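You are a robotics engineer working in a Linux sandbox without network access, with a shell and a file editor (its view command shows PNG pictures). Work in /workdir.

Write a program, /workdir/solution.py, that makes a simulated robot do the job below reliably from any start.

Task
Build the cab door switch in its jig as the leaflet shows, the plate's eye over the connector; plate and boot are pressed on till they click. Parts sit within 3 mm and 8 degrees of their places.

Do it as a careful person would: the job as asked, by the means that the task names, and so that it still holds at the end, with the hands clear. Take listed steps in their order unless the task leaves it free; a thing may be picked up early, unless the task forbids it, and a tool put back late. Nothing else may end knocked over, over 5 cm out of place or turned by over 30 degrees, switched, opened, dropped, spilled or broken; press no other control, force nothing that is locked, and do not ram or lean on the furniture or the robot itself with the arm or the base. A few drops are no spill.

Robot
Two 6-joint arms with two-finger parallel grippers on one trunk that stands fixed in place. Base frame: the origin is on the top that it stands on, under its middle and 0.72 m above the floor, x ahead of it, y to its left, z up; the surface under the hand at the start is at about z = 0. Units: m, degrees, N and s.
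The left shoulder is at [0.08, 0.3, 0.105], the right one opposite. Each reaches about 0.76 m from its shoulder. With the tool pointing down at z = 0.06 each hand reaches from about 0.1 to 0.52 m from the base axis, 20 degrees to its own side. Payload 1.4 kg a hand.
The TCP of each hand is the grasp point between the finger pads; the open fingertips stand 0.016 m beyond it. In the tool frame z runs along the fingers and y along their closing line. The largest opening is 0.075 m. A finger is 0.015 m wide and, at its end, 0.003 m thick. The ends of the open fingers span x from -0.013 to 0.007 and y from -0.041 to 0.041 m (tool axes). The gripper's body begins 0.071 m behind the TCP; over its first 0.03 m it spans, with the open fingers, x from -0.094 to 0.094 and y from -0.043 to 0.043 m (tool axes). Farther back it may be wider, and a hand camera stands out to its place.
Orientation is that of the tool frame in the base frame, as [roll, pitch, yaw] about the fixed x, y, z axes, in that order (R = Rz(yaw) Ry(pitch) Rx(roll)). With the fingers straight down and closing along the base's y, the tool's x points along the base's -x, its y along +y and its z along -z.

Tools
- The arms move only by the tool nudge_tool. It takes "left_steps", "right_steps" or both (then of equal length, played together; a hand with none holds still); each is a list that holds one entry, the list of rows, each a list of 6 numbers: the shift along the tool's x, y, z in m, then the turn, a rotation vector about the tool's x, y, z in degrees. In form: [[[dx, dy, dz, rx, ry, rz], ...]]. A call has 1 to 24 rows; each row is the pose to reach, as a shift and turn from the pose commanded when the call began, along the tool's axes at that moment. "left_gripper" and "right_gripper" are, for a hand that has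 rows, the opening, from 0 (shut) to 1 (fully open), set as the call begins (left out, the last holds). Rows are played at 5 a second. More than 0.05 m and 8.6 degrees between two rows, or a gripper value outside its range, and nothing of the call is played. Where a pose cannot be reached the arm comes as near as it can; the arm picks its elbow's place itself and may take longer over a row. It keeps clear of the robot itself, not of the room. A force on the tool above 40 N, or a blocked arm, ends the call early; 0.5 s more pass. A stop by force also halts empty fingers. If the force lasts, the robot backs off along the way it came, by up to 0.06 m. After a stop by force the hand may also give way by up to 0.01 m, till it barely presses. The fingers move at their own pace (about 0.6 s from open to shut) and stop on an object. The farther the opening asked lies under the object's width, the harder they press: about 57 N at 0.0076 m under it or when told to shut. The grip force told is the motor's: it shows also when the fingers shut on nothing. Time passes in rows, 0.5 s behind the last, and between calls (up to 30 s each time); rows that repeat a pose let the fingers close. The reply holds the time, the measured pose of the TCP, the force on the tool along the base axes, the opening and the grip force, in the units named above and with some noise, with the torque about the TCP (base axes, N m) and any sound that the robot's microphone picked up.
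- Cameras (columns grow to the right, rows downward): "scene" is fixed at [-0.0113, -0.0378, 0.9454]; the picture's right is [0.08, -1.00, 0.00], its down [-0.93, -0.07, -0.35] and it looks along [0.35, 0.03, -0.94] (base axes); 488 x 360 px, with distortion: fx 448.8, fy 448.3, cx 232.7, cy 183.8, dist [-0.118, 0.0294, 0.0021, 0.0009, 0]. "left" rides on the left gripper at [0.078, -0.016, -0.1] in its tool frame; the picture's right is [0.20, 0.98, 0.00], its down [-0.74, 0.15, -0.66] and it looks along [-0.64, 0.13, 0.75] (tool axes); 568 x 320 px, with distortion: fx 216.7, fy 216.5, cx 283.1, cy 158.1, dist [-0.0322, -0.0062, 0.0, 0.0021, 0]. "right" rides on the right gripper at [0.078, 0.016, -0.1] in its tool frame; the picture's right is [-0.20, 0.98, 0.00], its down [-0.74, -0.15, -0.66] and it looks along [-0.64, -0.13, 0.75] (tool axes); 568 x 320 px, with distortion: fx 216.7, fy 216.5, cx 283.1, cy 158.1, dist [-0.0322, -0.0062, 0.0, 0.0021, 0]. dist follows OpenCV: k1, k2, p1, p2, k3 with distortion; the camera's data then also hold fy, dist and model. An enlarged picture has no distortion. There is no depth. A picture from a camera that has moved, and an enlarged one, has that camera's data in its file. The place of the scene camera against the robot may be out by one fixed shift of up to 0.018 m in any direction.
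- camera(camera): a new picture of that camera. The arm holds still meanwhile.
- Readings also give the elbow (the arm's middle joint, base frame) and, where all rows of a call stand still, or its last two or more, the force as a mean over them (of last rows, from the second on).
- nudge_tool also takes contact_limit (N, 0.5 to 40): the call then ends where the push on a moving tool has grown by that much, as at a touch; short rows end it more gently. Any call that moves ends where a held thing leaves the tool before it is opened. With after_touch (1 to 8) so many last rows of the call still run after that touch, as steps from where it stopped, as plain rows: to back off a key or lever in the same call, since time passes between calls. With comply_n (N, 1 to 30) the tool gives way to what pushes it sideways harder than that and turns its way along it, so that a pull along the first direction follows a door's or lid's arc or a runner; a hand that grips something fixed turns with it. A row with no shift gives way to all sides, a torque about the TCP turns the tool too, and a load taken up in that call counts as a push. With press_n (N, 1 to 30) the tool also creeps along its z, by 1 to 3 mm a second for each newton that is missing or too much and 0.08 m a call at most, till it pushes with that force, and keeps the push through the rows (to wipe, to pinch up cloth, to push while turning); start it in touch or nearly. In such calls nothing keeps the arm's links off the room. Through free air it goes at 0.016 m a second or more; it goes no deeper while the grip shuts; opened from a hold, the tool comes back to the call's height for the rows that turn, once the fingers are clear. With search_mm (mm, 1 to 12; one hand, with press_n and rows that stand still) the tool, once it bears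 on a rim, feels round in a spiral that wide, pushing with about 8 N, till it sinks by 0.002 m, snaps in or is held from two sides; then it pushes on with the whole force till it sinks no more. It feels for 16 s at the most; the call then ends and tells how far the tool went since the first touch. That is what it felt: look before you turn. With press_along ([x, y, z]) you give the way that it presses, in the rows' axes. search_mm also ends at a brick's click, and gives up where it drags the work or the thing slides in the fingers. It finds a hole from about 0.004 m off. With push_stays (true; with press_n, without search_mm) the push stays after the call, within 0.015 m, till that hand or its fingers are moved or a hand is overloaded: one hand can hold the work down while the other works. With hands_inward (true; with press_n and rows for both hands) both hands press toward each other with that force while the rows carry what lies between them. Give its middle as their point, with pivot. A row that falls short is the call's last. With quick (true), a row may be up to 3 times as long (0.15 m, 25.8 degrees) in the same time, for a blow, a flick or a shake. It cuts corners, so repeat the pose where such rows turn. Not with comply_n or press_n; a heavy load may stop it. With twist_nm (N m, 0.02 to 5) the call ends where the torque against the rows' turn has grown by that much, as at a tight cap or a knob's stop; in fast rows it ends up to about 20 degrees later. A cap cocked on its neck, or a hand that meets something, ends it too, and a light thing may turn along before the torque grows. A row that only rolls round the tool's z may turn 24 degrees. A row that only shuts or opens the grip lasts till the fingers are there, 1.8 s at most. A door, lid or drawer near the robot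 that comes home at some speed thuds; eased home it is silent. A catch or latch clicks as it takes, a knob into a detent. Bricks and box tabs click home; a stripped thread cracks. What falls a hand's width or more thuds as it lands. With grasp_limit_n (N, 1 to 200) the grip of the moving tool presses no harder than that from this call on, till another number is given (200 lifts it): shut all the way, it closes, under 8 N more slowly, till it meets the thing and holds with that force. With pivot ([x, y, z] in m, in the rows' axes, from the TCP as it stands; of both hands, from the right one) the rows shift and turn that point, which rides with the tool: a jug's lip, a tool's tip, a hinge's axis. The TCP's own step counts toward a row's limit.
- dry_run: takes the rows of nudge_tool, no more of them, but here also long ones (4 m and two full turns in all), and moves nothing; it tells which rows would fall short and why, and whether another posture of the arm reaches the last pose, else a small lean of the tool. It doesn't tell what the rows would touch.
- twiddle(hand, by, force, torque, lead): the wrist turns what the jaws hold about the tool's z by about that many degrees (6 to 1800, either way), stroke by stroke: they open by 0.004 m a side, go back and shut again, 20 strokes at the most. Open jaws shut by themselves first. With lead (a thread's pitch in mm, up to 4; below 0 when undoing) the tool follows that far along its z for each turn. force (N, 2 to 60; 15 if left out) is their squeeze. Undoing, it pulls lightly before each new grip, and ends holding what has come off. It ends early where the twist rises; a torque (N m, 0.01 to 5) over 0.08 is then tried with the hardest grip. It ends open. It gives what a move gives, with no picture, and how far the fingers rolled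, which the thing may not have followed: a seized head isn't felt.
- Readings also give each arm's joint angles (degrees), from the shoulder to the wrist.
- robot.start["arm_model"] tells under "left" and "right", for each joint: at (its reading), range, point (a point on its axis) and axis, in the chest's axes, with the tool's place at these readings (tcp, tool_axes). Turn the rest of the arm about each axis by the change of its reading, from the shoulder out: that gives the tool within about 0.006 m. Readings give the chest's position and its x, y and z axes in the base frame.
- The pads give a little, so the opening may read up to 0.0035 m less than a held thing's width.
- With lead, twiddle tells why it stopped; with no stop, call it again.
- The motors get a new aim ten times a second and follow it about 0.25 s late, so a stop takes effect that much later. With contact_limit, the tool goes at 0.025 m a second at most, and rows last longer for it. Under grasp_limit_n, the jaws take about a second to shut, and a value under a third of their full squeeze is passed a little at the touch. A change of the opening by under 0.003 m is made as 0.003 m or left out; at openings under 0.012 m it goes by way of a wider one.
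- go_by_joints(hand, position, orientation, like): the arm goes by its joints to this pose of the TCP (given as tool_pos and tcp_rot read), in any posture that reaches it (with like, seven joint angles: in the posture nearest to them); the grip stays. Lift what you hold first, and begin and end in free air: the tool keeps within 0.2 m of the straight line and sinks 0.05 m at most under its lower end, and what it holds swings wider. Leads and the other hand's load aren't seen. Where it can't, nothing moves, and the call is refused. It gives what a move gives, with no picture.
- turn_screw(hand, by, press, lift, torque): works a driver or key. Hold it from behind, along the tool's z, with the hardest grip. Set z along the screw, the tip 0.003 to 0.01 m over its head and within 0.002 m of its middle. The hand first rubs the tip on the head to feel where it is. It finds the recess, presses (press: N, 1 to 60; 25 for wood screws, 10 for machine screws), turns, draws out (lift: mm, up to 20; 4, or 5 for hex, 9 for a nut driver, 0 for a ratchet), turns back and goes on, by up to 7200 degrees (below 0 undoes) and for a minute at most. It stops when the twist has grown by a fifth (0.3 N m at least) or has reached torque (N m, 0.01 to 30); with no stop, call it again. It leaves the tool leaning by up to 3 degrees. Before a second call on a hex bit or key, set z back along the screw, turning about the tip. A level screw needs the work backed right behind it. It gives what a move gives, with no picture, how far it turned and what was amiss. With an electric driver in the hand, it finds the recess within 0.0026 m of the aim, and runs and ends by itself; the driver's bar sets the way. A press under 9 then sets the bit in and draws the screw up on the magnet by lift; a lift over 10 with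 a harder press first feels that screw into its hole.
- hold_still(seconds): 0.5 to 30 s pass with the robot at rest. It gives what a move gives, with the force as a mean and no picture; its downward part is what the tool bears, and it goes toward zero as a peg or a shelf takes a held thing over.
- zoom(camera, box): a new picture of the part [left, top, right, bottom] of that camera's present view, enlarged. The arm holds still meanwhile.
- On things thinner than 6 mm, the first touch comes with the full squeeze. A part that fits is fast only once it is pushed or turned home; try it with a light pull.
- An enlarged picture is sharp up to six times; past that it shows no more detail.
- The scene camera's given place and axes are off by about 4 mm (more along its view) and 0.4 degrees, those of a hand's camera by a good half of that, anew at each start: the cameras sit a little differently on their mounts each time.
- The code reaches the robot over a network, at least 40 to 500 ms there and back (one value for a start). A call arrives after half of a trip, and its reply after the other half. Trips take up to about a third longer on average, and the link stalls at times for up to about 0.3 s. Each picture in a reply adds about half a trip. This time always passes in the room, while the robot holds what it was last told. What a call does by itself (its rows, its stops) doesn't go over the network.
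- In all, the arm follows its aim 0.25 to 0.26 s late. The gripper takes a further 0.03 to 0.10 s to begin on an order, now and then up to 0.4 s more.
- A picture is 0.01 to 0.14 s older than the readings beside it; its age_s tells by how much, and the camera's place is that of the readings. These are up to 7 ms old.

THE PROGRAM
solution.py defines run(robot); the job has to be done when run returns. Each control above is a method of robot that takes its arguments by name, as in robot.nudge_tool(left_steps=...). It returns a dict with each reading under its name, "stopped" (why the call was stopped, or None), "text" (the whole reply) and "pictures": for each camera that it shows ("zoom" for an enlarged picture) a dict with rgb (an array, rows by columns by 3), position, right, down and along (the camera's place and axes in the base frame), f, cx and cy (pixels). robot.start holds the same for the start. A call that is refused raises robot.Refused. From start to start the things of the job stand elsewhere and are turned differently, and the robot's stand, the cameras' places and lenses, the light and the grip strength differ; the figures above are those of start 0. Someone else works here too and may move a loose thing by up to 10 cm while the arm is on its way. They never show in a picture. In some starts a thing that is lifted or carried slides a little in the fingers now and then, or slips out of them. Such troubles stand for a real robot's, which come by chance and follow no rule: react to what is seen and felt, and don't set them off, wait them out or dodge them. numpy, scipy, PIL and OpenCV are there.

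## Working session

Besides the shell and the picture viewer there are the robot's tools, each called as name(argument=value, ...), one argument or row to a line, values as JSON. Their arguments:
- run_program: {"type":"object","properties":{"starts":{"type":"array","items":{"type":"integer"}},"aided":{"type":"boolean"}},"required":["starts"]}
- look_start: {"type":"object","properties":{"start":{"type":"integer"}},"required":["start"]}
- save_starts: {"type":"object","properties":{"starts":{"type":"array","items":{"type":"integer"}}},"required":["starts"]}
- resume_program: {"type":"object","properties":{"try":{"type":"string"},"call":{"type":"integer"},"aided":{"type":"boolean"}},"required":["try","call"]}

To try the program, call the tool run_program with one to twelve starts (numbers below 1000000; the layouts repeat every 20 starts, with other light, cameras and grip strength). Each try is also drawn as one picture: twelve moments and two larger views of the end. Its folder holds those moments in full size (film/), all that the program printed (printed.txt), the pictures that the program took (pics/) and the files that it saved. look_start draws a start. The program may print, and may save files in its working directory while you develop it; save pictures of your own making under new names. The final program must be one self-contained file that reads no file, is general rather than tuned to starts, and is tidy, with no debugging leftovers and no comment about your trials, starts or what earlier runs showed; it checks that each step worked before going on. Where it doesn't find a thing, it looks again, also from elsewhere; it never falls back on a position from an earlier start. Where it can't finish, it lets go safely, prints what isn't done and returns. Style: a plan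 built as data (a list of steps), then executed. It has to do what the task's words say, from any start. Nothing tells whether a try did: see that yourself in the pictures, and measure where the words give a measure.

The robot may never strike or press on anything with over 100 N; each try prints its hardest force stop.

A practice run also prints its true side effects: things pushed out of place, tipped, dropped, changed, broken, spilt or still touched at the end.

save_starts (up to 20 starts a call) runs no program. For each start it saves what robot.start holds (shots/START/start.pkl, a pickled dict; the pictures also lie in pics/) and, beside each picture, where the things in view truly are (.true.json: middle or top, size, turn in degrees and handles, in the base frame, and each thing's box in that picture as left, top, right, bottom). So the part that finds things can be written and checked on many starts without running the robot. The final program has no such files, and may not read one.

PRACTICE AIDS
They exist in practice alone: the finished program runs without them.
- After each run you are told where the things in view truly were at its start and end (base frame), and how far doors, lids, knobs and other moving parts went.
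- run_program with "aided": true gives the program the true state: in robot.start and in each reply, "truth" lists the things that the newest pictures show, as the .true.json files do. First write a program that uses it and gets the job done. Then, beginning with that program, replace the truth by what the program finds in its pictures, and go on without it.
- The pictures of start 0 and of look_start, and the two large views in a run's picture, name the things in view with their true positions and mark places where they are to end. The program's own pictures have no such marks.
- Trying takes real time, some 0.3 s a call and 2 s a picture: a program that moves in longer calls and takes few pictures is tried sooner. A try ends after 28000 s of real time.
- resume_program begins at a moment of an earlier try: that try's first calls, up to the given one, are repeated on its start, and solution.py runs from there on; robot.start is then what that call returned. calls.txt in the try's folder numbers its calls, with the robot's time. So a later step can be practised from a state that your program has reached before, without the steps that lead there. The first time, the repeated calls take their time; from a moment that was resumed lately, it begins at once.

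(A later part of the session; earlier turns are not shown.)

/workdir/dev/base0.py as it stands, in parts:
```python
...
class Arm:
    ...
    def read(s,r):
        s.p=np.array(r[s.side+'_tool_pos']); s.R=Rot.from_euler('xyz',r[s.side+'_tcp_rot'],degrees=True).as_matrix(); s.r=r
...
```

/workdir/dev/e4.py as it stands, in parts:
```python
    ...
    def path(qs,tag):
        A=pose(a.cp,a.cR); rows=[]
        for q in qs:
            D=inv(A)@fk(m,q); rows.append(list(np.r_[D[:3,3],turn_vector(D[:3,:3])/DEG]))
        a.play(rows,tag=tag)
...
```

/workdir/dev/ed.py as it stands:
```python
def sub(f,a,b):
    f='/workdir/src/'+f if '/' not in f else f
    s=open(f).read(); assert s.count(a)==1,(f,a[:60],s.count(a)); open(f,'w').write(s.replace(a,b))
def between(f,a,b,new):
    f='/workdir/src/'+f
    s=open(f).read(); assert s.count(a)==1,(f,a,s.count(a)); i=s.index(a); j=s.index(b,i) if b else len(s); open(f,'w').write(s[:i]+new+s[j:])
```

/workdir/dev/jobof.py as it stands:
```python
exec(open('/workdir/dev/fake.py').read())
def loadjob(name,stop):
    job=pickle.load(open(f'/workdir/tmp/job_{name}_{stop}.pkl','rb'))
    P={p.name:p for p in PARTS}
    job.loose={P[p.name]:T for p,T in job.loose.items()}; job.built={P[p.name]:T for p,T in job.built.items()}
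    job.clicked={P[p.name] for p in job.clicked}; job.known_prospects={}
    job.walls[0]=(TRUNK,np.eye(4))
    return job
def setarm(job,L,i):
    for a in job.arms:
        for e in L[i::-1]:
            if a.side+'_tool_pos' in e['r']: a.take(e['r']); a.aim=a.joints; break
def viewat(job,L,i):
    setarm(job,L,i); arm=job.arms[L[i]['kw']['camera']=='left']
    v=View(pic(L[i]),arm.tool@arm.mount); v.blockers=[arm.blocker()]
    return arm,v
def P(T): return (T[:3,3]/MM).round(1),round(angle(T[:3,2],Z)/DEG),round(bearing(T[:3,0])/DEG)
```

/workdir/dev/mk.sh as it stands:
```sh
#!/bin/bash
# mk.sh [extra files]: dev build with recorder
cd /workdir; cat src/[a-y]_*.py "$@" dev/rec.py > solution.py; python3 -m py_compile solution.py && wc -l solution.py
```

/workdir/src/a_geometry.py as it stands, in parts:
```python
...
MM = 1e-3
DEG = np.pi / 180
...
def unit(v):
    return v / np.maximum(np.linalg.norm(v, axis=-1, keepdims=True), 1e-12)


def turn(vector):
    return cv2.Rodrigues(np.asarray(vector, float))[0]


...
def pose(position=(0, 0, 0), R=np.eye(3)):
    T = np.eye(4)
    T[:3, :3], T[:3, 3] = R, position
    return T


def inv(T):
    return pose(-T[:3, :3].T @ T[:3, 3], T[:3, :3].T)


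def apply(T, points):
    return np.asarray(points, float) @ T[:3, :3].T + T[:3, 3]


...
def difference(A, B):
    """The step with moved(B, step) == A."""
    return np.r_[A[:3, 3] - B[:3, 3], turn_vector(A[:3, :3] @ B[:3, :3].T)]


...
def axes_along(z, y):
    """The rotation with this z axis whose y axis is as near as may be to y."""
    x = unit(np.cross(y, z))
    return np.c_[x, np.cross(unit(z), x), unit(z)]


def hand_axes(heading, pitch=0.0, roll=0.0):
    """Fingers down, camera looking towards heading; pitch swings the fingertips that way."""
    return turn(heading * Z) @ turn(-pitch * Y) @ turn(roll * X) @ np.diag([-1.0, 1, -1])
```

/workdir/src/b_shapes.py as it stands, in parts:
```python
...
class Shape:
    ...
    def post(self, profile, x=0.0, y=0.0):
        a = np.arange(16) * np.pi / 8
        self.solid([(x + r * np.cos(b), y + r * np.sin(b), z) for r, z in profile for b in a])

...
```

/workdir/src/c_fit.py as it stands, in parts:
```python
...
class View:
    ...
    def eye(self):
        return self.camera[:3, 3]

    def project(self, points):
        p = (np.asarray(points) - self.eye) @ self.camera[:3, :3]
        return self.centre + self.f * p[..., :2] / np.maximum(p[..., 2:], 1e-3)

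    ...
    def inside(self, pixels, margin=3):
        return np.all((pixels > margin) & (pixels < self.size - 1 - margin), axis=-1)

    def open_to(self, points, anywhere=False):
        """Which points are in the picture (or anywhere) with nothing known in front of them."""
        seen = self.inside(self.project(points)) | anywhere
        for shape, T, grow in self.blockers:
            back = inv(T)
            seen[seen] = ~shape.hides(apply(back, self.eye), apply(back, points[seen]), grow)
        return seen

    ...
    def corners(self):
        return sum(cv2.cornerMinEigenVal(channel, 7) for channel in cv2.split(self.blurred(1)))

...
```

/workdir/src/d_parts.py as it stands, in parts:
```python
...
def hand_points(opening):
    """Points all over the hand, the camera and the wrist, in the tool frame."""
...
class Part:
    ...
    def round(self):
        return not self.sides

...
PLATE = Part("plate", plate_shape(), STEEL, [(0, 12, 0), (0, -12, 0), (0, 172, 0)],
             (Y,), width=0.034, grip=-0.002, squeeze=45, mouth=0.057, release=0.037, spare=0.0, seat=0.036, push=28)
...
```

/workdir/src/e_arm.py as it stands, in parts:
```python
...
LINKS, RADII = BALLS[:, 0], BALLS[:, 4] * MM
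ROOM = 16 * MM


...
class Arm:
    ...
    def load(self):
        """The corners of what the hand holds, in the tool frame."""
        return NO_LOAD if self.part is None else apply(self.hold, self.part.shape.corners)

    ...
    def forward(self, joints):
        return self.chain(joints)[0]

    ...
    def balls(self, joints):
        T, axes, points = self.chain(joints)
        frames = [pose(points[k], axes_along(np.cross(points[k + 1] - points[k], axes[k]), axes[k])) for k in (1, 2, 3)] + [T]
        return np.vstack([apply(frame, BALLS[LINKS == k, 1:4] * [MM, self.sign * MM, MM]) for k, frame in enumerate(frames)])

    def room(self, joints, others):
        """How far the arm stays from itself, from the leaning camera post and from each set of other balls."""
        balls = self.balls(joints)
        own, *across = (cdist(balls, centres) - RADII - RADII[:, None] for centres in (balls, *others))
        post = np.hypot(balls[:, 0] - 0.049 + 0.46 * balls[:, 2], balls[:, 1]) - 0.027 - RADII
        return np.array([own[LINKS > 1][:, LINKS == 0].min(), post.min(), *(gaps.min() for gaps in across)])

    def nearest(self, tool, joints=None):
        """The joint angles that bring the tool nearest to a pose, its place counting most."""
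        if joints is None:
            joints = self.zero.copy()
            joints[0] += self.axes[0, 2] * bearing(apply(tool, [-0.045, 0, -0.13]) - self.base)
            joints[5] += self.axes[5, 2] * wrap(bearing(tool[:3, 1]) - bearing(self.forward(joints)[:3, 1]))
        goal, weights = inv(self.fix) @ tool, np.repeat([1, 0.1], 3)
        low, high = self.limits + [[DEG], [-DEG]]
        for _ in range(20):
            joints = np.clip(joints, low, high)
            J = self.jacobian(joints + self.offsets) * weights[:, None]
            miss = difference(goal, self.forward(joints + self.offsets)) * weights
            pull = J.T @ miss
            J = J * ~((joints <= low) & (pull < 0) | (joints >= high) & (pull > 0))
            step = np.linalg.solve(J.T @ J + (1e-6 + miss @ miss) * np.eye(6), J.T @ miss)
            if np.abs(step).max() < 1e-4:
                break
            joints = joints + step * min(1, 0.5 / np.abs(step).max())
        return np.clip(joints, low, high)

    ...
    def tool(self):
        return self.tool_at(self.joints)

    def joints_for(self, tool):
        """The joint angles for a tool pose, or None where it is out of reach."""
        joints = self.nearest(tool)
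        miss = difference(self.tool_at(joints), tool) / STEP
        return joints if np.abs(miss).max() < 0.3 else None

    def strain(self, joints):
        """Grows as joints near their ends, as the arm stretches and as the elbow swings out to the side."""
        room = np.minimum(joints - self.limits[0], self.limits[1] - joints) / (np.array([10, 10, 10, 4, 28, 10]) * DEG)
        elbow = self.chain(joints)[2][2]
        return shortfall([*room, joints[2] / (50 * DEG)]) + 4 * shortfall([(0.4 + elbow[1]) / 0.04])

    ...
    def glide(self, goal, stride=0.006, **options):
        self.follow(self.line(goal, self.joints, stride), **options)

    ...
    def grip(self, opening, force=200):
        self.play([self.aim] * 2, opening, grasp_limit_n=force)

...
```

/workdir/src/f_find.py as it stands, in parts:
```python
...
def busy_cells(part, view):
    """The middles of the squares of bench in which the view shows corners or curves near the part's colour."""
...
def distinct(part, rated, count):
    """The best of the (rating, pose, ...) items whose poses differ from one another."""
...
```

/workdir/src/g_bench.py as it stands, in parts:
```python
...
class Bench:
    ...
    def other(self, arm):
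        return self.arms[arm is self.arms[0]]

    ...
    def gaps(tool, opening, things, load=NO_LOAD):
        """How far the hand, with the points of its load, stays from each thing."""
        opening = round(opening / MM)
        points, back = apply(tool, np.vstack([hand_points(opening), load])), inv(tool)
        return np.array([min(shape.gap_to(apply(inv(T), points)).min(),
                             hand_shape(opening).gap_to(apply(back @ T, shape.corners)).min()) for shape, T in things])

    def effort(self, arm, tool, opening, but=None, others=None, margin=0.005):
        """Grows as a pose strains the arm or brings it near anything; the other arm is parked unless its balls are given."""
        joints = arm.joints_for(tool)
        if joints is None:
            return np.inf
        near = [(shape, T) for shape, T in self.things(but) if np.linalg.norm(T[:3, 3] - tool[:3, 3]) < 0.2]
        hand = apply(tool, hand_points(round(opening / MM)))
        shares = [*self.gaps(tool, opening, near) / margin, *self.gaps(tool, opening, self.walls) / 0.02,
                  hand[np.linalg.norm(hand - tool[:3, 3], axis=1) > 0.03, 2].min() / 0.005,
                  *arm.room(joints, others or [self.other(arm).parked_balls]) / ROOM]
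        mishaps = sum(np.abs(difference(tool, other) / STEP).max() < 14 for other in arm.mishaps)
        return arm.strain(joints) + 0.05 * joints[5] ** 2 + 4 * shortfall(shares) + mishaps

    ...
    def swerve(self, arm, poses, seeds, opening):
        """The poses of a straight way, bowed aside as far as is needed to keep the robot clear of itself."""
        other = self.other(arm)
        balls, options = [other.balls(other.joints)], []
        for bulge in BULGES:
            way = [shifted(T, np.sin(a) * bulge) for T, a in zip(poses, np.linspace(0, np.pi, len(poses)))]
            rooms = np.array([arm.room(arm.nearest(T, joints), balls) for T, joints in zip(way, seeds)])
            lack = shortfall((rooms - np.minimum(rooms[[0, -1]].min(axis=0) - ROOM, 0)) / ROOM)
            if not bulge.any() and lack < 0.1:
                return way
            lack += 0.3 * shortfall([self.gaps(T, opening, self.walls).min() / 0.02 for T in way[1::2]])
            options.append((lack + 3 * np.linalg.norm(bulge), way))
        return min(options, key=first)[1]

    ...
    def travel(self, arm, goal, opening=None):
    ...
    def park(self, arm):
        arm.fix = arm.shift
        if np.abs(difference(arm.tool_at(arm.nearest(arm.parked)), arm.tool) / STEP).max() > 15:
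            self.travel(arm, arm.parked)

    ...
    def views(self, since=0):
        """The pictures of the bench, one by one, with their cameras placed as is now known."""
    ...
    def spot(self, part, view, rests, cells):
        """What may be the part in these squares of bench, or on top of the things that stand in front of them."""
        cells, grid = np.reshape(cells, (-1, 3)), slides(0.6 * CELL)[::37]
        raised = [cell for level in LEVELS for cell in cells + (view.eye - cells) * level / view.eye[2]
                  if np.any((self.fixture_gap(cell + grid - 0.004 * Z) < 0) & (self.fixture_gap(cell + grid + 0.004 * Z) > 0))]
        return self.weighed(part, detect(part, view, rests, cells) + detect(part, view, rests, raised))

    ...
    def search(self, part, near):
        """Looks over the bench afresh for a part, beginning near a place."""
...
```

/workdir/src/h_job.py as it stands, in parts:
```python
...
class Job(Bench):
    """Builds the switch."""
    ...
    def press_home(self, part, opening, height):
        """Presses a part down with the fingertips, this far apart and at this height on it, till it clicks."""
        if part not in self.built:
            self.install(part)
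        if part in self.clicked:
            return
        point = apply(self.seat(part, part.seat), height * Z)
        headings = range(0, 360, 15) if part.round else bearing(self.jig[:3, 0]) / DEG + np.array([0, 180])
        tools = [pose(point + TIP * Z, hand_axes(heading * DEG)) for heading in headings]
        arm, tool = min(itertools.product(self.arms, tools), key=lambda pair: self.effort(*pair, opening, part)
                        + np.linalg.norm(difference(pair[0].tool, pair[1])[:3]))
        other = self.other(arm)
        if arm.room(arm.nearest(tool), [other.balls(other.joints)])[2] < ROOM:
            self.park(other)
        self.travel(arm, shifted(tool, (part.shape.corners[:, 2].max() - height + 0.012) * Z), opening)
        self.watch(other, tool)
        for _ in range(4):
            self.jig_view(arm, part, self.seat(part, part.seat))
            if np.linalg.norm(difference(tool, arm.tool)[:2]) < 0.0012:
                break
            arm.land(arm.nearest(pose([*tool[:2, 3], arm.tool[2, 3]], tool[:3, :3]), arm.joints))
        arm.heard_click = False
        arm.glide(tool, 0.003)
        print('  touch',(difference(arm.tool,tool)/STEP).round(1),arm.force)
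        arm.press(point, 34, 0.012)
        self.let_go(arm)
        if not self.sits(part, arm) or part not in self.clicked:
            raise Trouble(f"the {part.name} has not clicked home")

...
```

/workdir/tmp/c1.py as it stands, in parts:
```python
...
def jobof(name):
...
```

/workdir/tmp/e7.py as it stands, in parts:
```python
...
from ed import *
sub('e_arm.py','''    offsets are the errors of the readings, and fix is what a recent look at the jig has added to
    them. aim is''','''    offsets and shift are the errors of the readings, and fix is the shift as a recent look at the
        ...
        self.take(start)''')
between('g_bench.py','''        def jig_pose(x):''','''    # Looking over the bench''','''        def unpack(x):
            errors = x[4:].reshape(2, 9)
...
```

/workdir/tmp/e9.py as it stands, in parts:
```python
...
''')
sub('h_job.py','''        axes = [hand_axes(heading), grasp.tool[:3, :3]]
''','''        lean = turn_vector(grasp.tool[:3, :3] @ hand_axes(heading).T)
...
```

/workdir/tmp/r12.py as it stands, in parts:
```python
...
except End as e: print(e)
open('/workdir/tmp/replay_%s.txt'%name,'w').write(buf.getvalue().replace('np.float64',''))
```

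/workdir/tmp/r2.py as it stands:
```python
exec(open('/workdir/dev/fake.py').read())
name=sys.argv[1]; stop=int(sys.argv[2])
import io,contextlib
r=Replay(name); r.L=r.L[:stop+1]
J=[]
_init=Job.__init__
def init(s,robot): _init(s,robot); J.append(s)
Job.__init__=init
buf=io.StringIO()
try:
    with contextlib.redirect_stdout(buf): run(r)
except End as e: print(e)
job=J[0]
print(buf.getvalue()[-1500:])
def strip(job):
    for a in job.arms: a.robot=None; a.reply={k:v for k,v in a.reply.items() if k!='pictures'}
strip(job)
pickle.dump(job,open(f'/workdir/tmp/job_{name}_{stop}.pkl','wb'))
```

```bash
cd /workdir && export OMP_NUM_THREADS=1 OPENBLAS_NUM_THREADS=1; sed 's/np.float64//g' runs/021_start147/debug.txt | sed -n '/put the plate/,$p' | head -40 | cut -c1-170; cat > tmp/r13.py <<'EOF'
exec(open('/workdir/dev/jobof.py').read())
job=loadjob('020_start133',0)
for k,v in enumerate(job.views()):
    c=np.array([0.276,0.225,0.01])
    if v.inside(v.project(c)):
        cells=busy_cells(PLATE,v)
        print(k,v.project(c).round(),v.open_to(c[None]),[tuple((x[:2]/MM).round()) for x in cells if np.linalg.norm(x-c)<0.06],[(round(a,2),P(T)) for a,T in distinct(PLATE,job.spot(PLATE,v,PLATE.rests[:1],cells),2)])
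EOF
python3 tmp/r13.py | sed 's/np.float64//g'
```

```text
put the plate on, its eye over the connector 338.1 347.5
  examine plate [(0.6, [120.0, 225.0, 13.0], 15, -90)]
  examine plate [(0.71, [120.0, 222.0, 14.0], 15, -91)]
    track 0.71 [-0.1  1.8 -1.1 -0.   0.2  0.3]
    track 0.81 [ 0.1 -0.8  0.5  0.  -0.1 -0.2]
grasp plate right 9.03 [120. 215.  20.] tilt 45 head 89
    track 0.74 [-0.6 -0.4  1.1  0.2 -0.3  0.1]
  at grasp [ -1.   -0.8 -65.9  -0.2  -0.4  -0.2] [-0.6 -0.2  0.1]
   !! right None row 1 (row 1: the arm would meet the robot's body; short by 0.004 m and 0.0 degrees)
right joints allow a turn about the
    track 0.78 [ 0.  -0.2  0.1  0.  -0.1 -0. ]
  at grasp [ -1.   -0.8 -65.6  -0.2  -0.4  -0.2] [0.  0.1 0. ]
   !! right None row 1 (row 1: the arm would meet the robot's body; short by 0.009 m and 0.0 degrees)
right joints allow a turn about the
    track 0.74 [-0.  -0.2  0.  -0.   0.  -0. ]
  at grasp [ -1.   -0.7 -65.4  -0.2  -0.3  -0.2] [ 0.6 -0.6  0.1]
   !! right None row 1 (row 1: the arm would meet the robot's body; short by 0.009 m and 0.0 degrees)
right joints allow a turn about the
    track 0.75 [ 0.1 -0.1  0.  -0.  -0.  -0. ]
  at grasp [ -0.9  -0.7 -65.2  -0.2  -0.3  -0.2] [-0.2  0.   0.6]
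   !! right None row 1 (row 1: the arm would meet the robot's body; short by 0.009 m and 0.0 degrees)
right joints allow a turn about the
    track 0.38 [ 0.2 -0.1 -0.1  1.   0.1 -0.8]
  at grasp [ -1.   -0.3 -65.2  -0.2  -0.3  -0.2] [ 0.7 -0.7  0.3]
   !! right None row 1 (row 1: the arm would meet the robot's body; short by 0.009 m and 0.0 degrees)
right joints allow a turn about the
    track 0.44 [ 0.  -0.3 -0.2  0.5 -0.3  0.2]
  at grasp [ -1.   -0.5 -65.   -0.2  -0.3  -0.1] [ 0.3  0.5 -0.1]
   !! right None row 1 (row 1: the arm would meet the robot's body; short by 0.009 m and 0.0 degrees)
right joints allow a turn about the
    track 0.41 [-0.1 -0.1  0.1  0.3 -0.3  0. ]
  at grasp [ -1.   -0.4 -64.7  -0.2  -0.2  -0.2] [ 0.  -0.2  0.8]
   !! right None row 1 (row 1: the arm would meet the robot's body; short by 0.009 m and 0.0 degrees)
right joints allow a turn about the
  the fingers do not get round the plate
  examine plate [(0.61, [119.0, 224.0, 13.0], 15, -90)]
   !! right None row 10 (row 10: the arm would meet the robot's body; short by 0.004 m and 0.0 degrees)
right joints allow a turn about t
  examine plate [(0.71, [120.0, 222.0, 14.0], 15, -91)]
    track 0.71 [-0.6  1.6 -1.3 -0.1  0.6  0.2]
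0 [544. 253.] [False] [] [((0.16), (array([178.1, 303.5,   8.5]), 15, 18)), ((0.12), (array([210.1, 310.2,  10.4]), 19, -173))]
1 [ 64. 251.] [False] [] [((0.16), (array([409.4, 366.8,  10.1]), 11, -5)), ((0.16), (array([477.5, 355. ,  10.8]), 15, -173))]
3 [104.  66.] [False] [] [((0.15), (array([238.7, 114.1,  22.4]), 7, -79)), ((0.0), (array([270.5,  83.8,  12.8]), 13, 89))]
```

```bash
cd /workdir && export OMP_NUM_THREADS=1 OPENBLAS_NUM_THREADS=1; cat > tmp/r14.py <<'EOF'
exec(open('/workdir/dev/jobof.py').read())
job=loadjob('020_start133',0)
print([(P(T),np.ptp(s.corners[:,1]).round(2)) for s,T in job.walls[1:]])
L=load('021_start147')
ids=[i for i,e in enumerate(L) if 'would meet' in e['r'].get('text','')]
print(ids)
for i in (ids[0],ids[7],ids[-1]):
    setarm(job,L,i); a=job.arms[0]; o=job.arms[1]
    t=L[i]['r']['text']; print(t[t.find('would meet')-20:][:90].replace('\n',' '))
    print(P(a.forward(a.joints)),(a.joints/DEG).round(),(a.room(a.joints,[o.balls(o.joints)])/MM).round(),(o.joints/DEG).round())
    B=a.balls(a.joints); post=np.hypot(B[:,0]-0.049+0.46*B[:,2],B[:,1])-0.027-RADII
    for k in np.argsort(post)[:4]: print('   ',k,(B[k]/MM).round(),RADII[k],round(post[k]/MM))
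    D=cdist(B,o.balls(o.joints))-RADII-RADII[:,None]; k=np.unravel_index(D.argmin(),D.shape); print('   other',k,(B[k[0]]/MM).round())
EOF
python3 tmp/r14.py | sed 's/np.float64//g;s/np.int64//g'; cat tmp/x_dry.py | head -50
```

```text
[((array([347.5, -40. ,   0. ]), 0, 8), (0.44)), ((array([260.1, 225. ,   0. ]), 0, 9), (0.15))]
[174, 176, 178, 180, 182, 184, 186, 191, 193, 195, 197, 199, 201, 203, 205, 207, 212, 214, 216, 218, 220, 222, 224, 226, 228, 232, 234, 236, 238, 240, 242, 244, 246, 248, 252, 254, 256, 258, 260, 262, 264, 266, 268, 272, 274, 276, 278, 280, 282, 284, 286, 288, 292, 294, 296, 298, 300, 302, 304, 306, 308, 312, 314, 316, 318, 320, 322, 324, 326, 328, 332, 334, 336, 338, 340, 342, 344, 346, 348, 352, 354, 356, 358, 360, 362, 364, 366, 368]
w 1 (row 1: the arm would meet the robot's body; short by 0.004 m and 0.0 degrees) right j
(array([ 98.7, 192.5,  81.5]), 129, -90) [ 85.  18. 107.   5.  87.  -3.] [247.  52.  41.] [-12. -18. 117.  77.  89. -13.]
    21 [80. 53. 85.] 0.009000000000000001 52
    10 [ 88.  37. 264.] 0.047 91
    22 [ 88.  87. 134.] 0.005 102
    9 [ 87.  -7. 297.] 0.039 109
   other ((25), (0)) [ 99. 196.  93.]
10 (row 10: the arm would meet the robot's body; short by 0.004 m and 0.0 degrees) right j
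(array([ 98.1, 187.9,  81.3]), 153, -91) [86. 33. 73. 46. 89. -3.] [213.  75.  20.] [-12. -18. 117.  76.  89. -12.]
    21 [ 78.  61. 139.] 0.009000000000000001 75
    6 [ 66. -89. 353.] 0.049 125
    22 [ 86. 112. 171.] 0.005 129
    9 [ 88.  68. 329.] 0.039 136
   other ((16), (2)) [ 42. 234. 184.]
w 1 (row 1: the arm would meet the robot's body; short by 0.01 m and 0.0 degrees) right jo
(array([ 98.3, 193.8,  81.5]), 130, -90) [ 85.  18. 106.   6.  87.  -4.] [247.  53.  40.] [-12. -17. 117.  76.  89. -13.]
    21 [80. 54. 86.] 0.009000000000000001 53
    10 [ 88.  39. 265.] 0.047 91
    22 [ 88.  89. 135.] 0.005 102
    9 [ 87.  -4. 297.] 0.039 108
   other ((25), (0)) [ 98. 198.  93.]

def run(robot):
    import pickle
    job = Job(robot); rng=np.random.default_rng(int(abs(robot.start['left_tool_pos'][0]*1e4+robot.start['right_tool_pos'][1]*1e6)))
    out=[]
    for arm in job.arms:
        arm.glide(pose([0.24, *arm.tool[1:3, 3]], arm.tool[:3, :3]), 0.028)
    for rnd in range(8):
        a=job.arms[rnd%2]; b=job.other(a)
        try:
            job.park(a); job.park(b)
            if rnd>=4:
                for _ in range(500):
                    T=pose([rng.uniform(0.19,0.31),rng.uniform(-0.1,0.1),rng.uniform(0.10,0.12)],hand_axes(-b.sign*rng.uniform(-30,180)*DEG,rng.uniform(-10,30)*DEG))
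                    q=b.joints_for(T)
                    if q is not None and b.strain(q)<0.2 and b.room(q,a.balls(a.joints)).min()>0.02: break
                job.travel(b,T)
            elif rnd<2:
                job.travel(a,pose([0.22,0.08*a.sign,0.12],hand_axes(-a.sign*60*DEG)))
        except Exception as e: print(e)
        B=b.balls(b.joints); cls=1 if rnd<2 else 0 if rnd<4 else 2
        for k in range(70):
            q=a.joints; back=inv(a.forward(a.aim))
            for _ in range(400):
                p=[[rng.uniform(0.05,0.24),rng.uniform(0.1,0.42)*a.sign,rng.uniform(0.02,0.17)],[rng.uniform(0.06,0.17),rng.uniform(-0.12,0.14)*a.sign,rng.uniform(0.02,0.15)],[rng.uniform(0.1,0.38),rng.uniform(0,0.3)*a.sign,rng.uniform(0.09,0.2)]][cls]
                h=bearing(b.tool[:3,3]-p)+rng.normal()*0.2 if cls==2 else bearing(np.array(p)-a.base)+rng.uniform(-115,115)*DEG
                T=pose(p,hand_axes(h,(rng.uniform(0,45) if cls==2 else rng.choice([0,rng.uniform(-30,45)]))*DEG))
                g=a.joints_for(T)
                if g is not None and a.strain(g)<1.5:
                    r=a.room(g,B)
                    if -0.035<r[cls]<0.0 and r.argmin()==cls: break
            else: continue
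            qs=q+(g-q)*(1-np.linspace(1,0,25)[1:,None]**1.7)
            rows=[(difference(back@a.forward(x),np.eye(4))/np.repeat([1,DEG],3)).tolist() for x in qs]
            try: r=robot.dry_run(**{a.side+'_steps':[rows]})
            except robot.Refused as e: print('refused',e); continue
            out.append((a.side,a.joints,b.joints,np.array(qs),r['text']))
    pickle.dump(out,open('dry.pkl','wb'))
    print(len(out))
```

```bash
cd /workdir && export OMP_NUM_THREADS=1 OPENBLAS_NUM_THREADS=1; cat > tmp/x_dry2.py <<'EOF'

def run(robot):
    import pickle,re
    job = Job(robot); out=[]
    for arm in job.arms:
        arm.glide(pose([0.24, *arm.tool[1:3, 3]], arm.tool[:3, :3]), 0.028)
    a,b=job.arms
    job.park(a); job.park(b)
    job.travel(a,pose([0.17,0.1,0.1],hand_axes(90*DEG,45*DEG)),0.0)
    for opening in (0.0,0.052):
      a.grip(opening)
      back=inv(a.forward(a.aim))
      for z in (0.02,0.05,0.08,0.11):
        for x in (0.06,0.08,0.1,0.115,0.13,0.145,0.16,0.175):
            poses=[pose([x,y,z],hand_axes(90*DEG,45*DEG)) for y in [0.14]+list(np.arange(0.16,0.275,0.005))]
            rows=[(difference(back@T,np.eye(4))/np.repeat([1,DEG],3)).tolist() for T in poses[:24]]
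            r=robot.dry_run(right_steps=[rows]); t=r['text']
            out.append((opening,x,z,poses,t))
    pickle.dump(out,open('dry.pkl','wb'))
EOF
dev/mk.sh tmp/x_dry2.py
```

```text
1986 solution.py
```

run_program(
  starts=[7],
  aided=true,
)

```text
start 7: the program crashed; ended at 24 s after 72 calls; force stops 0; side effects: none; picture: runs/022_start7/film.png
truly, at the start (base frame, m): brown switch housing middle [0.351, -0.065, 0.018], turned 75.0 degrees; coil spring middle [0.295, 0.11, 0.013], turned -103.0 degrees; white plunger middle [0.17, -0.136, 0.015], turned 75.0 degrees; steel switch plate middle [0.122, 0.203, 0.015], turned -90.0 degrees; black rubber boot middle [0.084, -0.048, 0.011], turned -33.0 degrees; grey switch cover middle [0.301, 0.306, 0.008], turned -16.0 degrees; boot tip middle [0.288, 0.31, 0.018], slid to 0.0 (shut 0.0, open 0.004); boot tip middle [0.278, 0.38, 0.018], slid to 0.0 (shut 0.0, open 0.004); grey switch cover middle [0.292, 0.381, 0.008], turned 6.0 degrees; grey switch cover middle [0.191, 0.308, 0.008], turned 11.0 degrees; small kit board middle [0.168, 0.176, 0.011], turned -81.0 degrees; leaflet middle [0.501, -0.053, 0.133], turned -89.0 degrees; grey switch cover middle [0.182, 0.373, 0.008], turned -10.0 degrees; boot tip middle [0.168, 0.375, 0.018], slid to 0.0 (shut 0.0, open 0.004); red thumb screw middle [0.318, 0.49, 0.024], turned -90.0 degrees; red thumb screw middle [0.318, 0.53, 0.024], turned -90.0 degrees
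truly, at the end (base frame, m): brown switch housing middle [0.351, -0.065, 0.018], turned 75.0 degrees; coil spring middle [0.295, 0.11, 0.013], turned -103.0 degrees; white plunger middle [0.17, -0.136, 0.015], turned 75.0 degrees; steel switch plate middle [0.122, 0.203, 0.015], turned -90.0 degrees; black rubber boot middle [0.084, -0.048, 0.011], turned -33.0 degrees; small kit board middle [0.168, 0.176, 0.011], turned -81.0 degrees; grey switch cover middle [0.191, 0.308, 0.008], turned 11.0 degrees; boot tip middle [0.168, 0.375, 0.018], slid to 0.0 (shut 0.0, open 0.004); boot tip middle [0.288, 0.31, 0.018], slid to 0.0 (shut 0.0, open 0.004); boot tip middle [0.278, 0.38, 0.018], slid to 0.0 (shut 0.0, open 0.004); grey switch cover middle [0.182, 0.373, 0.008], turned -10.0 degrees; grey switch cover middle [0.301, 0.306, 0.008], turned -16.0 degrees; grey switch cover middle [0.292, 0.381, 0.008], turned 6.0 degrees; red thumb screw middle [0.318, 0.49, 0.024], turned -90.0 degrees; red thumb screw middle [0.318, 0.53, 0.024], turned -90.0 degrees; screw holder middle [0.318, 0.55, 0.008], turned -90.0 degrees
truly, parts that move: boot tip slides from 0 (shut) to 4 (open) mm: 0 at the start, 0 to 0 on the way, 0 at the end
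Traceback (most recent call last):
  File "solution.py", line 1985, in run
    open('debug.txt','w').write(buf.getvalue()); ls=buf.getvalue().split('\n'); print('troubles',sum(l.startswith('  the ') or l.startswith('  no ') for l in ls),ls[-2][:60])
                                                                                                                                                                  ~~^^^^
IndexError: list index out of range
```

```bash
cd /workdir && sed -i "s/ls=buf.getvalue().split('\\\\n');/ls=['','']+buf.getvalue().split('\\\\n');/" dev/rec.py && grep -c "ls=\['',''\]" dev/rec.py; python3 - <<'EOF'
import pickle,re
D=pickle.load(open('runs/022_start7/dry.pkl','rb'))
print(D[10][4][:600])
last=None
for o,x,z,poses,t in D:
    m=re.search(r'row (\d+)[^\n]*?would meet ([a-z\' ]+)',t)
    if (o,z)!=last: print('\n',o,z,end=': '); last=(o,z)
    print(f"{x*1000:.0f}:", f"{poses[int(m.group(1))-1][1,3]*1000:.0f}{m.group(2)[4:7]}" if m else '-',end='  ')
EOF
```

```text
1
right hand would fall short: row 9, 10, 11, 12, 13, 14, 15, 16, 17, 18, 19, 20, 21, 22, 23, 24 (row 9: the arm would meet the robot's body; short by 0.006 m and 0.0 degrees; no clear posture reaches the last pose from here)

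 0.0 0.02: 60: 140rob  80: 140rob  100: 190rob  115: 220rob  130: 245oth  145: 260oth  160: -  175: -  
 0.0 0.05: 60: 140rob  80: 180rob  100: 195rob  115: 240oth  130: 255oth  145: 270oth  160: -  175: -  
 0.0 0.08: 60: 140rob  80: 230oth  100: 240oth  115: 255oth  130: 270oth  145: -  160: -  175: -  
 0.0 0.11: 60: 240oth  80: 230oth  100: 235oth  115: 255oth  130: -  145: -  160: -  175: -  
 0.052 0.02: 60: 140rob  80: 140rob  100: 180rob  115: 180rob  130: 195rob  145: 230rob  160: 250oth  175: -  
 0.052 0.05: 60: 140rob  80: 175rob  100: 175rob  115: 180rob  130: 200rob  145: 245oth  160: 260oth  175: -  
 0.052 0.08: 60: 140rob  80: 235oth  100: 230oth  115: 235oth  130: 240oth  145: 260oth  160: -  175: -  
 0.052 0.11: 60: 235oth  80: 240oth  100: 235oth  115: 230oth  130: 240oth  145: 260oth  160: -  175: -  
```

```bash
cd /workdir && export OMP_NUM_THREADS=1 OPENBLAS_NUM_THREADS=1; ls runs/018*/dry.pkl runs/019*/dry.pkl; cat > tmp/r15.py <<'EOF'
exec(open('/workdir/dev/jobof.py').read())
import re
D=pickle.load(open('runs/022_start7/dry.pkl','rb'))
S=[] # (points, label) label 1 = first blocked, 0 = free
for o,x,z,poses,t in D:
    m=re.search(r'row (\d+)[^\n]*?would meet ([a-z\' ]+)',t)
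    k=int(m.group(1))-1 if m else 24
    if k==0: continue
    hp=hand_points(round(o/MM))
    S.append((apply(poses[k-1],hp),0,(o,x,z)))
    if m and 'rob' in m.group(2): S.append((apply(poses[k],hp),1,(o,x,z)))
def gap(P,b):
    xmax,ymin,zmax=b
    d=np.maximum(np.c_[P[:,0]-xmax,ymin-np.abs(P[:,1]),P[:,2]-zmax],0)
    return np.linalg.norm(d,axis=1).min()
best=[]
for xmax in np.arange(0.08,0.115,0.0025):
  for ymin in np.arange(0.19,0.225,0.0025):
    for zmax in np.arange(0.035,0.07,0.005):
      g=np.array([gap(P,(xmax,ymin,zmax)) for P,l,_ in S]); l=np.array([s[1] for s in S])
      for m in (0.005,0.01,0.015,0.02):
        best.append((np.square(np.where(l==1,np.maximum(g-m,0),np.maximum(m-g,0))/MM).sum(),xmax,ymin,zmax,m))
best.sort(); print(np.array(best[:8]).round(4))
_,*b,m=best[0]
print([(l,i,round(gap(P,b)/MM)) for P,l,i in S if (gap(P,b)<m)!=l])
job=loadjob('020_start133',0)
for f in glob.glob('runs/01[89]*/dry.pkl'):
    out=[]
    for side,qa,qb,qs,t in pickle.load(open(f,'rb')):
        a=job.arms[side=='left']; o=job.other(a)
        mm=re.search(r'row (\d+): the arm would meet ([a-z\' ]+)',t); k=int(mm.group(1))-1 if mm else 24
        G=[gap(apply(a.forward(q),hand_points(75)),b) for q in qs]
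        if k and min(G[:k])<m-0.003: out.append(('free',round(min(G[:k])/MM)))
        elif mm and G[k]<0.025: out.append((mm.group(2)[:9],round(G[k]/MM)))
    print(f,out[:25])
EOF
python3 tmp/r15.py | sed 's/np.float64//g;s/np.int64//g' | cut -c1-700
```

```text
runs/018_start0/dry.pkl
runs/018_start12/dry.pkl
runs/018_start7/dry.pkl
runs/019_start0/dry.pkl
runs/019_start10/dry.pkl
runs/019_start4/dry.pkl
[[58.227   0.08    0.2125  0.045   0.02  ]
 [58.7322  0.0925  0.1975  0.05    0.005 ]
 [66.8462  0.0925  0.1975  0.055   0.005 ]
 [72.0297  0.0925  0.195   0.055   0.005 ]
 [72.1045  0.085   0.2075  0.045   0.015 ]
 [72.9992  0.0875  0.2     0.05    0.01  ]
 [73.1448  0.0875  0.2025  0.05    0.01  ]
 [73.8255  0.095   0.1975  0.04    0.005 ]]
[(0, (0.0, 0.1, 0.02), 17), (1, (0.0, 0.115, 0.02), 22), (0, (0.0, 0.1, 0.05), 18), (0, (0.0, 0.08, 0.08), 19), (0, (0.052, 0.1, 0.02), 19), (0, (0.052, 0.115, 0.02), 19), (0, (0.052, 0.13, 0.02), 18), (1, (0.052, 0.145, 0.02), 25), (1, (0.052, 0.08, 0.05), 22), (1, (0.052, 0.1, 0.05), 22), (1, (0.052, 0.13, 0.05), 20), (0, (0.052, 0.08, 0.08), 19), (0, (0.052, 0.1, 0.08), 19)]
runs/018_start7/dry.pkl [('free', 17), ('the robot', 13), ('the robot', 21), ('the robot', 15), ('the robot', 23), ('the robot', 15), ('the robot', 24), ('the robot', 23), ('the robot', 24), ('the robot', 24), ('the robot', 11), ('the robot', 20), ('the robot', 21), ('free', 16)]
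runs/019_start0/dry.pkl [('free', 17), ('the robot', 13), ('free', 16), ('the robot', 20), ('the robot', 13), ('free', 15), ('the robot', 15), ('the robot', 16), ('free', 14), ('the robot', 20), ('the robot', 25), ('free', 17), ('the robot', 18), ('the robot', 14), ('the robot', 16), ('free', 9), ('the robot', 24), ('the robot', 18), ('free', 16)]
runs/018_start0/dry.pkl [('the robot', 20), ('the robot', 23), ('free', 15), ('the robot', 14), ('the robot', 13), ('the robot', 15), ('the robot', 13)]
runs/019_start10/dry.pkl [('free', 8), ('the robot', 22), ('free', 14), ('the robot', 15), ('the robot', 24), ('the robot', 18), ('the robot', 21), ('the robot', 22), ('free', 13), ('the robot', 19), ('the robot', 22)]
runs/018_start12/dry.pkl [('the robot', 18), ('the robot', 11), ('the robot', 22), ('the robot', 21), ('the robot', 5), ('the robot', 9), ('the robot', 10), ('the robot', 16)]
runs/019_start4/dry.pkl [('the robot', 15), ('the robot', 19), ('the robot', 12), ('free', 14), ('the robot', 19), ('the robot', 16), ('free', 13), ('the robot', 23), ('the robot', 17), ('the robot', 19), ('the robot', 19), ('the robot', 20), ('free', 17), ('the robot', 21), ('the robot', 20), ('the robot', 23)]
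```

```bash
cd /workdir && export OMP_NUM_THREADS=1 OPENBLAS_NUM_THREADS=1; cat > tmp/e10.py <<'EOF'
import sys; sys.path.insert(0,'dev')
from ed import *
between('e_arm.py','    def room(self, joints, others):','    def nearest(','''    def room(self, joints, opening, others):
        """How far the arm stays from itself, from the camera post and the feet, and from each set of other balls."""
        balls, hand = self.balls(joints), apply(self.forward(joints), hand_points(round(opening / MM)))
        own, *across = (cdist(balls, centres) - RADII - RADII[:, None] for centres in (balls, *others))
        post = np.hypot(balls[:, 0] - 0.049 + 0.46 * balls[:, 2], balls[:, 1]) - 0.027 - RADII
        feet = np.linalg.norm(np.maximum((np.abs(hand) - FOOT) * [1, -1, 1], 0), axis=1)
        return np.array([own[LINKS > 1][:, LINKS == 0].min(), post.min(), feet.min(), *(gaps.min() for gaps in across)])

''')
sub('e_arm.py','ROOM = 16 * MM\n','FOOT = np.array([86, 208, 48]) * MM    # the inner front top corner of the box round the left arm\'s foot\nROOM = 16 * MM                         # the robot does not come nearer than this to itself\n')
sub('g_bench.py','arm.room(joints, others or','arm.room(joints, opening, others or')
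sub('g_bench.py','arm.room(arm.nearest(T, joints), balls)','arm.room(arm.nearest(T, joints), opening, balls)')
sub('h_job.py','arm.room(arm.nearest(tool), [other.balls(other.joints)])[2]','arm.room(arm.nearest(tool), opening, [other.balls(other.joints)])[-1]')
EOF
cp -r src tmp/src_v2; timeout 500 python3 tmp/r2.py 021_start147 171 | tail -4; python3 tmp/e10.py; cat > tmp/r16.py <<'EOF'
exec(open('/workdir/dev/jobof.py').read())
job=loadjob('021_start147',171)
T=job.loose[PLATE]; print(P(T),P(job.boards[0][1]),[(a.shift[:3,3]/MM).round() for a in job.arms])
res=[]
for arm in job.arms:
 arm.fix=arm.shift
 for px,w in ((0,34),(26,30),(34,27),(42,24),(46,23)):
  for way in (1,-1):
   for pitch in (-29,-12,0,12,25,33,40,45,52,60):
    for depth in (11,13):
     side=T[:3,1]*way; down=unit(side*side[2]-Z); R=axes_along(down,side)@turn(-pitch*DEG*Y)
     tool=pose(apply(T,np.array([px,0,1])*MM)-depth*MM*R[:,2],R); op=w*MM+0.01
     q=arm.joints_for(tool)
     if q is None: continue
     res.append((round(job.effort(arm,tool,op,PLATE),2),arm.side,px,way,pitch,depth,(arm.room(q,op,[job.other(arm).parked_balls])/MM).round(),(job.gaps(tool,op,job.boards+job.walls[:1])/MM).round(1),round(arm.strain(q),2)))
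for r in sorted(res,key=first)[:14]: print(r)
EOF
python3 tmp/r16.py | sed 's/np.float64//g;s/array//g'
```

```text
    track 0.71 [-0.1  1.8 -1.1 -0.   0.2  0.3]
    track 0.81 [ 0.1 -0.8  0.5  0.  -0.1 -0.2]
grasp plate right 9.03 [120. 215.  20.] tilt 45 head 89

(([119.8, 223.1,  13.7]), 15, -90) (([167.6, 177.8,  -0. ]), 0, 8) [([24., -2.,  3.]), ([18., -3.,  3.])]
((5.13), 'right', 26, -1, 40, 13, ([250.,  60.,   0.,  18.]), ([4.8, 9.4]), (0.0))
((5.38), 'right', 26, -1, 45, 13, ([243.,  54.,   0.,  24.]), ([3.9, 9.2]), (0.0))
((5.73), 'left', 46, 1, -29, 13, ([ 28.,  20.,  39., 200.]), ([-1. , 20.9]), (0.0))
((5.94), 'right', 26, -1, 40, 11, ([249.,  60.,   0.,  17.]), ([3.3, 7.9]), (0.0))
((6.49), 'right', 26, -1, 52, 13, ([232.,  49.,   0.,  27.]), ([2.2, 9. ]), (0.0))
((6.55), 'right', 26, -1, 45, 11, ([243.,  55.,   0.,  23.]), ([2.4, 7.8]), (0.0))
((6.76), 'right', 34, -1, 45, 13, ([243.,  49.,   0.,  31.]), ([ 1.1, 13.8]), (0.0))
((6.84), 'right', 34, -1, 33, 11, ([251.,  63.,   0.,   9.]), ([ 1.8, 13.5]), (0.0))
((7.0), 'right', 34, -1, 40, 13, ([249.,  54.,   0.,  26.]), ([ 0.9, 14.2]), (0.0))
((7.15), 'right', 34, -1, 40, 11, ([249.,  55.,   0.,  24.]), ([ 0.9, 12.9]), (0.0))
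((7.45), 'right', 26, -1, 52, 11, ([232.,  50.,   0.,  26.]), ([1.6, 7.7]), (0.0))
((7.55), 'right', 34, -1, 52, 13, ([232.,  43.,   0.,  34.]), ([ 0.5, 13.9]), (0.0))
((7.67), 'right', 26, -1, 33, 13, ([251.,  68.,   0.,   3.]), ([5.2, 9.9]), (0.0))
((7.75), 'right', 34, -1, 33, 13, ([251.,  63.,   0.,  10.]), ([ 0.7, 14.6]), (0.0))
```

```bash
cd /workdir && export OMP_NUM_THREADS=1 OPENBLAS_NUM_THREADS=1; cat > tmp/r16.py <<'EOF'
exec(open('/workdir/dev/jobof.py').read())
job=loadjob('021_start147',171)
T=job.loose[PLATE]
res=[]
for arm in job.arms:
 arm.fix=arm.shift
 for px,w in ((26,30),(34,27),(38,26),(42,24)):
  for way,skew in itertools.product((1,-1),(-30,-15,0,15,30,45)):
   for pitch in (-29,-22,-12,0,12,25,33,40,45):
    for depth in (13,):
     side=turn(skew*DEG*T[:3,2])@T[:3,1]*way; down=unit(side*side[2]-Z); R=axes_along(down,side)@turn(-pitch*DEG*Y)
     tool=pose(apply(T,np.array([px,0,1])*MM)-depth*MM*R[:,2],R); op=w*MM+0.01
     q=arm.joints_for(tool)
     if q is None: continue
     res.append((round(job.effort(arm,tool,op,PLATE),2),arm.side,px,way,skew,pitch,depth,(arm.room(q,op,[job.other(arm).parked_balls])/MM).round(),(job.gaps(tool,op,job.boards+job.walls[:1]+[(PLATE.shape,T)])/MM).round(1),round(arm.strain(q),2)))
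for sk in (0,15,30,45):
  for r in sorted([r for r in res if abs(r[4])==sk],key=first)[:5]: print(r)
EOF
python3 tmp/r16.py | sed 's/np.float64//g;s/array//g'
```

```text
((5.13), 'right', 26, -1, 0, 40, 13, ([250.,  60.,   0.,  18.]), ([4.8, 9.4, 4.5]), (0.0))
((5.38), 'right', 26, -1, 0, 45, 13, ([243.,  54.,   0.,  24.]), ([3.9, 9.2, 4.6]), (0.0))
((6.02), 'left', 38, 1, 0, -22, 13, ([  9.,  34.,  33., 227.]), ([-0.6, 16.7,  4.5]), (0.0))
((6.76), 'right', 34, -1, 0, 45, 13, ([243.,  49.,   0.,  31.]), ([ 1.1, 13.8,  4.6]), (0.0))
((7.0), 'right', 34, -1, 0, 40, 13, ([249.,  54.,   0.,  26.]), ([ 0.9, 14.2,  4.5]), (0.0))
((4.59), 'right', 34, -1, 15, 33, 13, ([247.,  94.,   0.,  21.]), ([ 3.2, 17. ,  1.6]), (0.0))
((4.73), 'right', 34, -1, 15, 40, 13, ([252.,  85.,   0.,  29.]), ([ 3. , 17.3,  1.7]), (0.0))
((4.84), 'right', 26, -1, 15, 33, 13, ([247.,  97.,   0.,  14.]), ([ 3.7, 13.1,  1.5]), (0.0))
((4.94), 'right', 26, -1, 15, 40, 13, ([252.,  89.,   0.,  23.]), ([ 3.3, 13.1,  1.6]), (0.0))
((5.42), 'right', 38, -1, 15, 33, 13, ([247.,  92.,   0.,  25.]), ([ 2. , 19.9,  1.9]), (0.0))
((4.09), 'right', 38, -1, 30, 33, 13, ([237., 130.,   0.,  15.]), ([ 4.4, 21.8,  0.2]), (0.0))
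((4.19), 'right', 34, -1, 30, 33, 13, ([237., 132.,   0.,  13.]), ([ 4.6, 20.1,  0.2]), (0.0))
((4.41), 'left', 42, 1, -30, 12, 13, ([  9., 108.,  19., 331.]), ([1.1, 9.4, 1.1]), (0.0))
((5.35), 'right', 42, -1, 30, 33, 13, ([238., 129.,   0.,  17.]), ([ 2.6, 25.2,  0.2]), (0.0))
((5.92), 'right', 26, -1, 30, 33, 13, ([237., 128.,   0.,  10.]), ([ 2.3, 16.3, -0.2]), (0.0))
((1.8), 'right', 42, -1, 45, 45, 13, ([235., 135.,   5.,  25.]), ([ 4.7, 27.9, -0.4]), (0.0))
((2.41), 'right', 42, -1, 45, 40, 13, ([229., 137.,   4.,  14.]), ([ 4.9, 27.4, -0.1]), (0.0))
((3.13), 'right', 38, -1, 45, 45, 13, ([235., 138.,   2.,  23.]), ([ 4.1, 26.3, -0.4]), (0.0))
((4.04), 'right', 38, -1, 45, 40, 13, ([229., 140.,   1.,  12.]), ([ 4.3, 26.3, -0.1]), (0.0))
((4.18), 'left', 38, 1, 45, -22, 13, ([ 12., 117.,  41., 308.]), ([ 0. , 23.7, -0.4]), (0.0))
```

```bash
cd /workdir && export OMP_NUM_THREADS=1 OPENBLAS_NUM_THREADS=1; cat > tmp/r16.py <<'EOF'
exec(open('/workdir/dev/jobof.py').read())
job=loadjob('021_start147',171)
T=job.loose[PLATE]
res=[]
for arm in job.arms[1:]:
 arm.fix=arm.shift
 for px,pz,w,skews in ((0,-2,34,(-30,-15,0,15,30)),(0,6,18,range(-90,90,15)),(26,1,30,(-30,-15,0,15,30)),(34,1,27,(-30,-15,0,15,30)),(42,1,24,(-45,-30,-15,0,15,30,45))):
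  for way,skew,roll in itertools.product((1,-1),skews,(-20,-10,0,10,20)):
   for pitch in (-35,-29,-22,-12,0,12,25):
     side=turn(skew*DEG*T[:3,2])@T[:3,1]*way; down=unit(side*side[2]-Z); R=axes_along(down,side)@turn(roll*DEG*X)@turn(-pitch*DEG*Y)
     tool=pose(apply(T,np.array([px,0,pz])*MM)-13*MM*R[:,2],R); op=w*MM+0.01
     if job.gaps(tool,op,job.boards).min()<-0.001 or job.gaps(tool,op,job.walls[:1]).min()<0.002: continue
     q=arm.joints_for(tool)
     if q is None: continue
     res.append((round(job.effort(arm,tool,op,PLATE),2),arm.side,px,pz,way,skew,roll,pitch,(arm.room(q,op,[job.other(arm).parked_balls])/MM).round(),(job.gaps(tool,op,job.boards+job.walls[:1]+[(PLATE.shape,T)])/MM).round(1),round(arm.strain(q),2)))
for key in ((0,-2),(0,6),(26,1),(34,1),(42,1)):
  for r in sorted([r for r in res if r[2:4]==key],key=first)[:6]: print(r)
EOF
python3 tmp/r16.py | sed 's/np.float64//g;s/array//g'
```

```text
((11.05), 'left', 0, -2, -1, -30, -20, 0, ([ -1., 135.,   7., 360.]), ([0.4, 8. , 1.6]), (0.0))
((11.64), 'left', 0, -2, 1, -15, 20, 0, ([  9., 115.,   1., 337.]), ([-0.1,  9.4,  2.4]), (0.0))
((12.11), 'left', 0, -2, -1, -30, -20, 12, ([  7., 101.,   0., 334.]), ([0.3, 6.8, 1.2]), (0.0))
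((12.12), 'left', 0, -2, 1, 0, 20, 12, ([  3., 149.,   7., 387.]), ([2.1, 9.7, 2.4]), (0.0))
((13.25), 'left', 0, -2, -1, -30, -20, -12, ([ -5., 170.,  11., 390.]), ([0.6, 6.5, 0.8]), (0.0))
((13.81), 'left', 0, -2, -1, -15, -20, 12, ([ -2., 126.,   4., 335.]), ([3.4, 4.8, 2. ]), (0.29))
((0.44), 'left', 0, 6, -1, -90, -10, -35, ([ 16., 173.,  27., 415.]), ([ 5.6, 13.4, -0.8]), (0.0))
((0.44), 'left', 0, 6, -1, -75, -20, -35, ([ 16., 181.,  23., 420.]), ([ 4.4, 13.9, -0.6]), (0.0))
((0.48), 'left', 0, 6, -1, -90, -10, -29, ([ 15., 173.,  28., 414.]), ([ 5.9, 13.3, -0.5]), (0.0))
((0.48), 'left', 0, 6, -1, -90, -10, -22, ([ 15., 171.,  28., 412.]), ([ 6.3, 13.4, -0.9]), (0.0))
((0.5), 'left', 0, 6, -1, -90, -20, -22, ([ 15., 161.,  26., 403.]), ([ 5.2, 13.1, -0.9]), (0.0))
((0.63), 'left', 0, 6, -1, -75, -10, -35, ([ 17., 188.,  25., 427.]), ([ 6. , 12.1, -0.4]), (0.0))
((0.93), 'left', 26, 1, 1, 30, -20, -22, ([ 21.,  63.,  31., 245.]), ([ 4.5, 10.6,  2.6]), (0.0))
((1.98), 'left', 26, 1, 1, 30, -20, -29, ([ 31.,  60.,  30., 236.]), ([ 2.2, 11.4,  2.7]), (0.0))
((2.01), 'left', 26, 1, 1, 30, -20, -12, ([  8.,  68.,  32., 262.]), ([ 5.7, 10.3,  2.6]), (0.0))
((2.25), 'left', 26, 1, 1, 15, -20, -22, ([  9.,  37.,  26., 227.]), ([4.4, 8.1, 4.2]), (0.0))
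((2.42), 'left', 26, 1, 1, 30, -10, -22, ([  9.,  76.,  31., 270.]), ([ 2.3, 13.5,  0.9]), (0.0))
((2.68), 'left', 26, 1, 1, 15, -20, -29, ([ 20.,  33.,  25., 213.]), ([2.1, 8.5, 4.1]), (0.0))
((0.08), 'left', 34, 1, 1, 30, -20, -22, ([ 28.,  60.,  38., 238.]), ([ 4.9, 17.3,  2.1]), (0.0))
((0.18), 'left', 34, 1, 1, 30, -20, -12, ([ 14.,  64.,  38., 255.]), ([ 5.1, 16.4,  2.2]), (0.0))
((0.87), 'left', 34, 1, 1, 15, -20, -22, ([ 16.,  31.,  33., 220.]), ([ 3.7, 12.3,  4.2]), (0.0))
((0.99), 'left', 34, 1, 1, 30, -20, -29, ([ 38.,  57.,  37., 228.]), ([ 2.6, 17.4,  2.2]), (0.0))
((1.7), 'left', 34, 1, 1, 15, -20, -29, ([ 27.,  27.,  32., 205.]), ([ 2.3, 12.6,  4.2]), (0.0))
((1.81), 'left', 34, 1, 1, 30, -10, -22, ([ 16.,  73.,  38., 262.]), ([ 1.7, 17.5,  1. ]), (0.0))
((0.01), 'left', 42, 1, 1, 45, -20, -12, ([ 35.,  96.,  40., 270.]), ([ 5.1, 22.3,  1.6]), (0.0))
((0.03), 'left', 42, 1, 1, 30, -20, -12, ([ 21.,  60.,  42., 247.]), ([ 4.6, 20.5,  2.6]), (0.0))
((0.09), 'left', 42, 1, 1, 30, -20, -22, ([ 35.,  57.,  42., 230.]), ([ 4.3, 24.3,  2.2]), (0.0))
((0.41), 'left', 42, 1, 1, 45, -20, -22, ([ 45.,  94.,  39., 263.]), ([ 3.4, 26.3,  1.7]), (0.0))
((0.43), 'left', 42, 1, 1, 15, -20, -22, ([ 23.,  26.,  40., 212.]), ([ 3.4, 19.7,  3.7]), (0.0))
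((0.49), 'left', 42, 1, 1, 45, -20, -29, ([ 53.,  93.,  38., 259.]), ([ 3.3, 27. ,  1.3]), (0.0))
```

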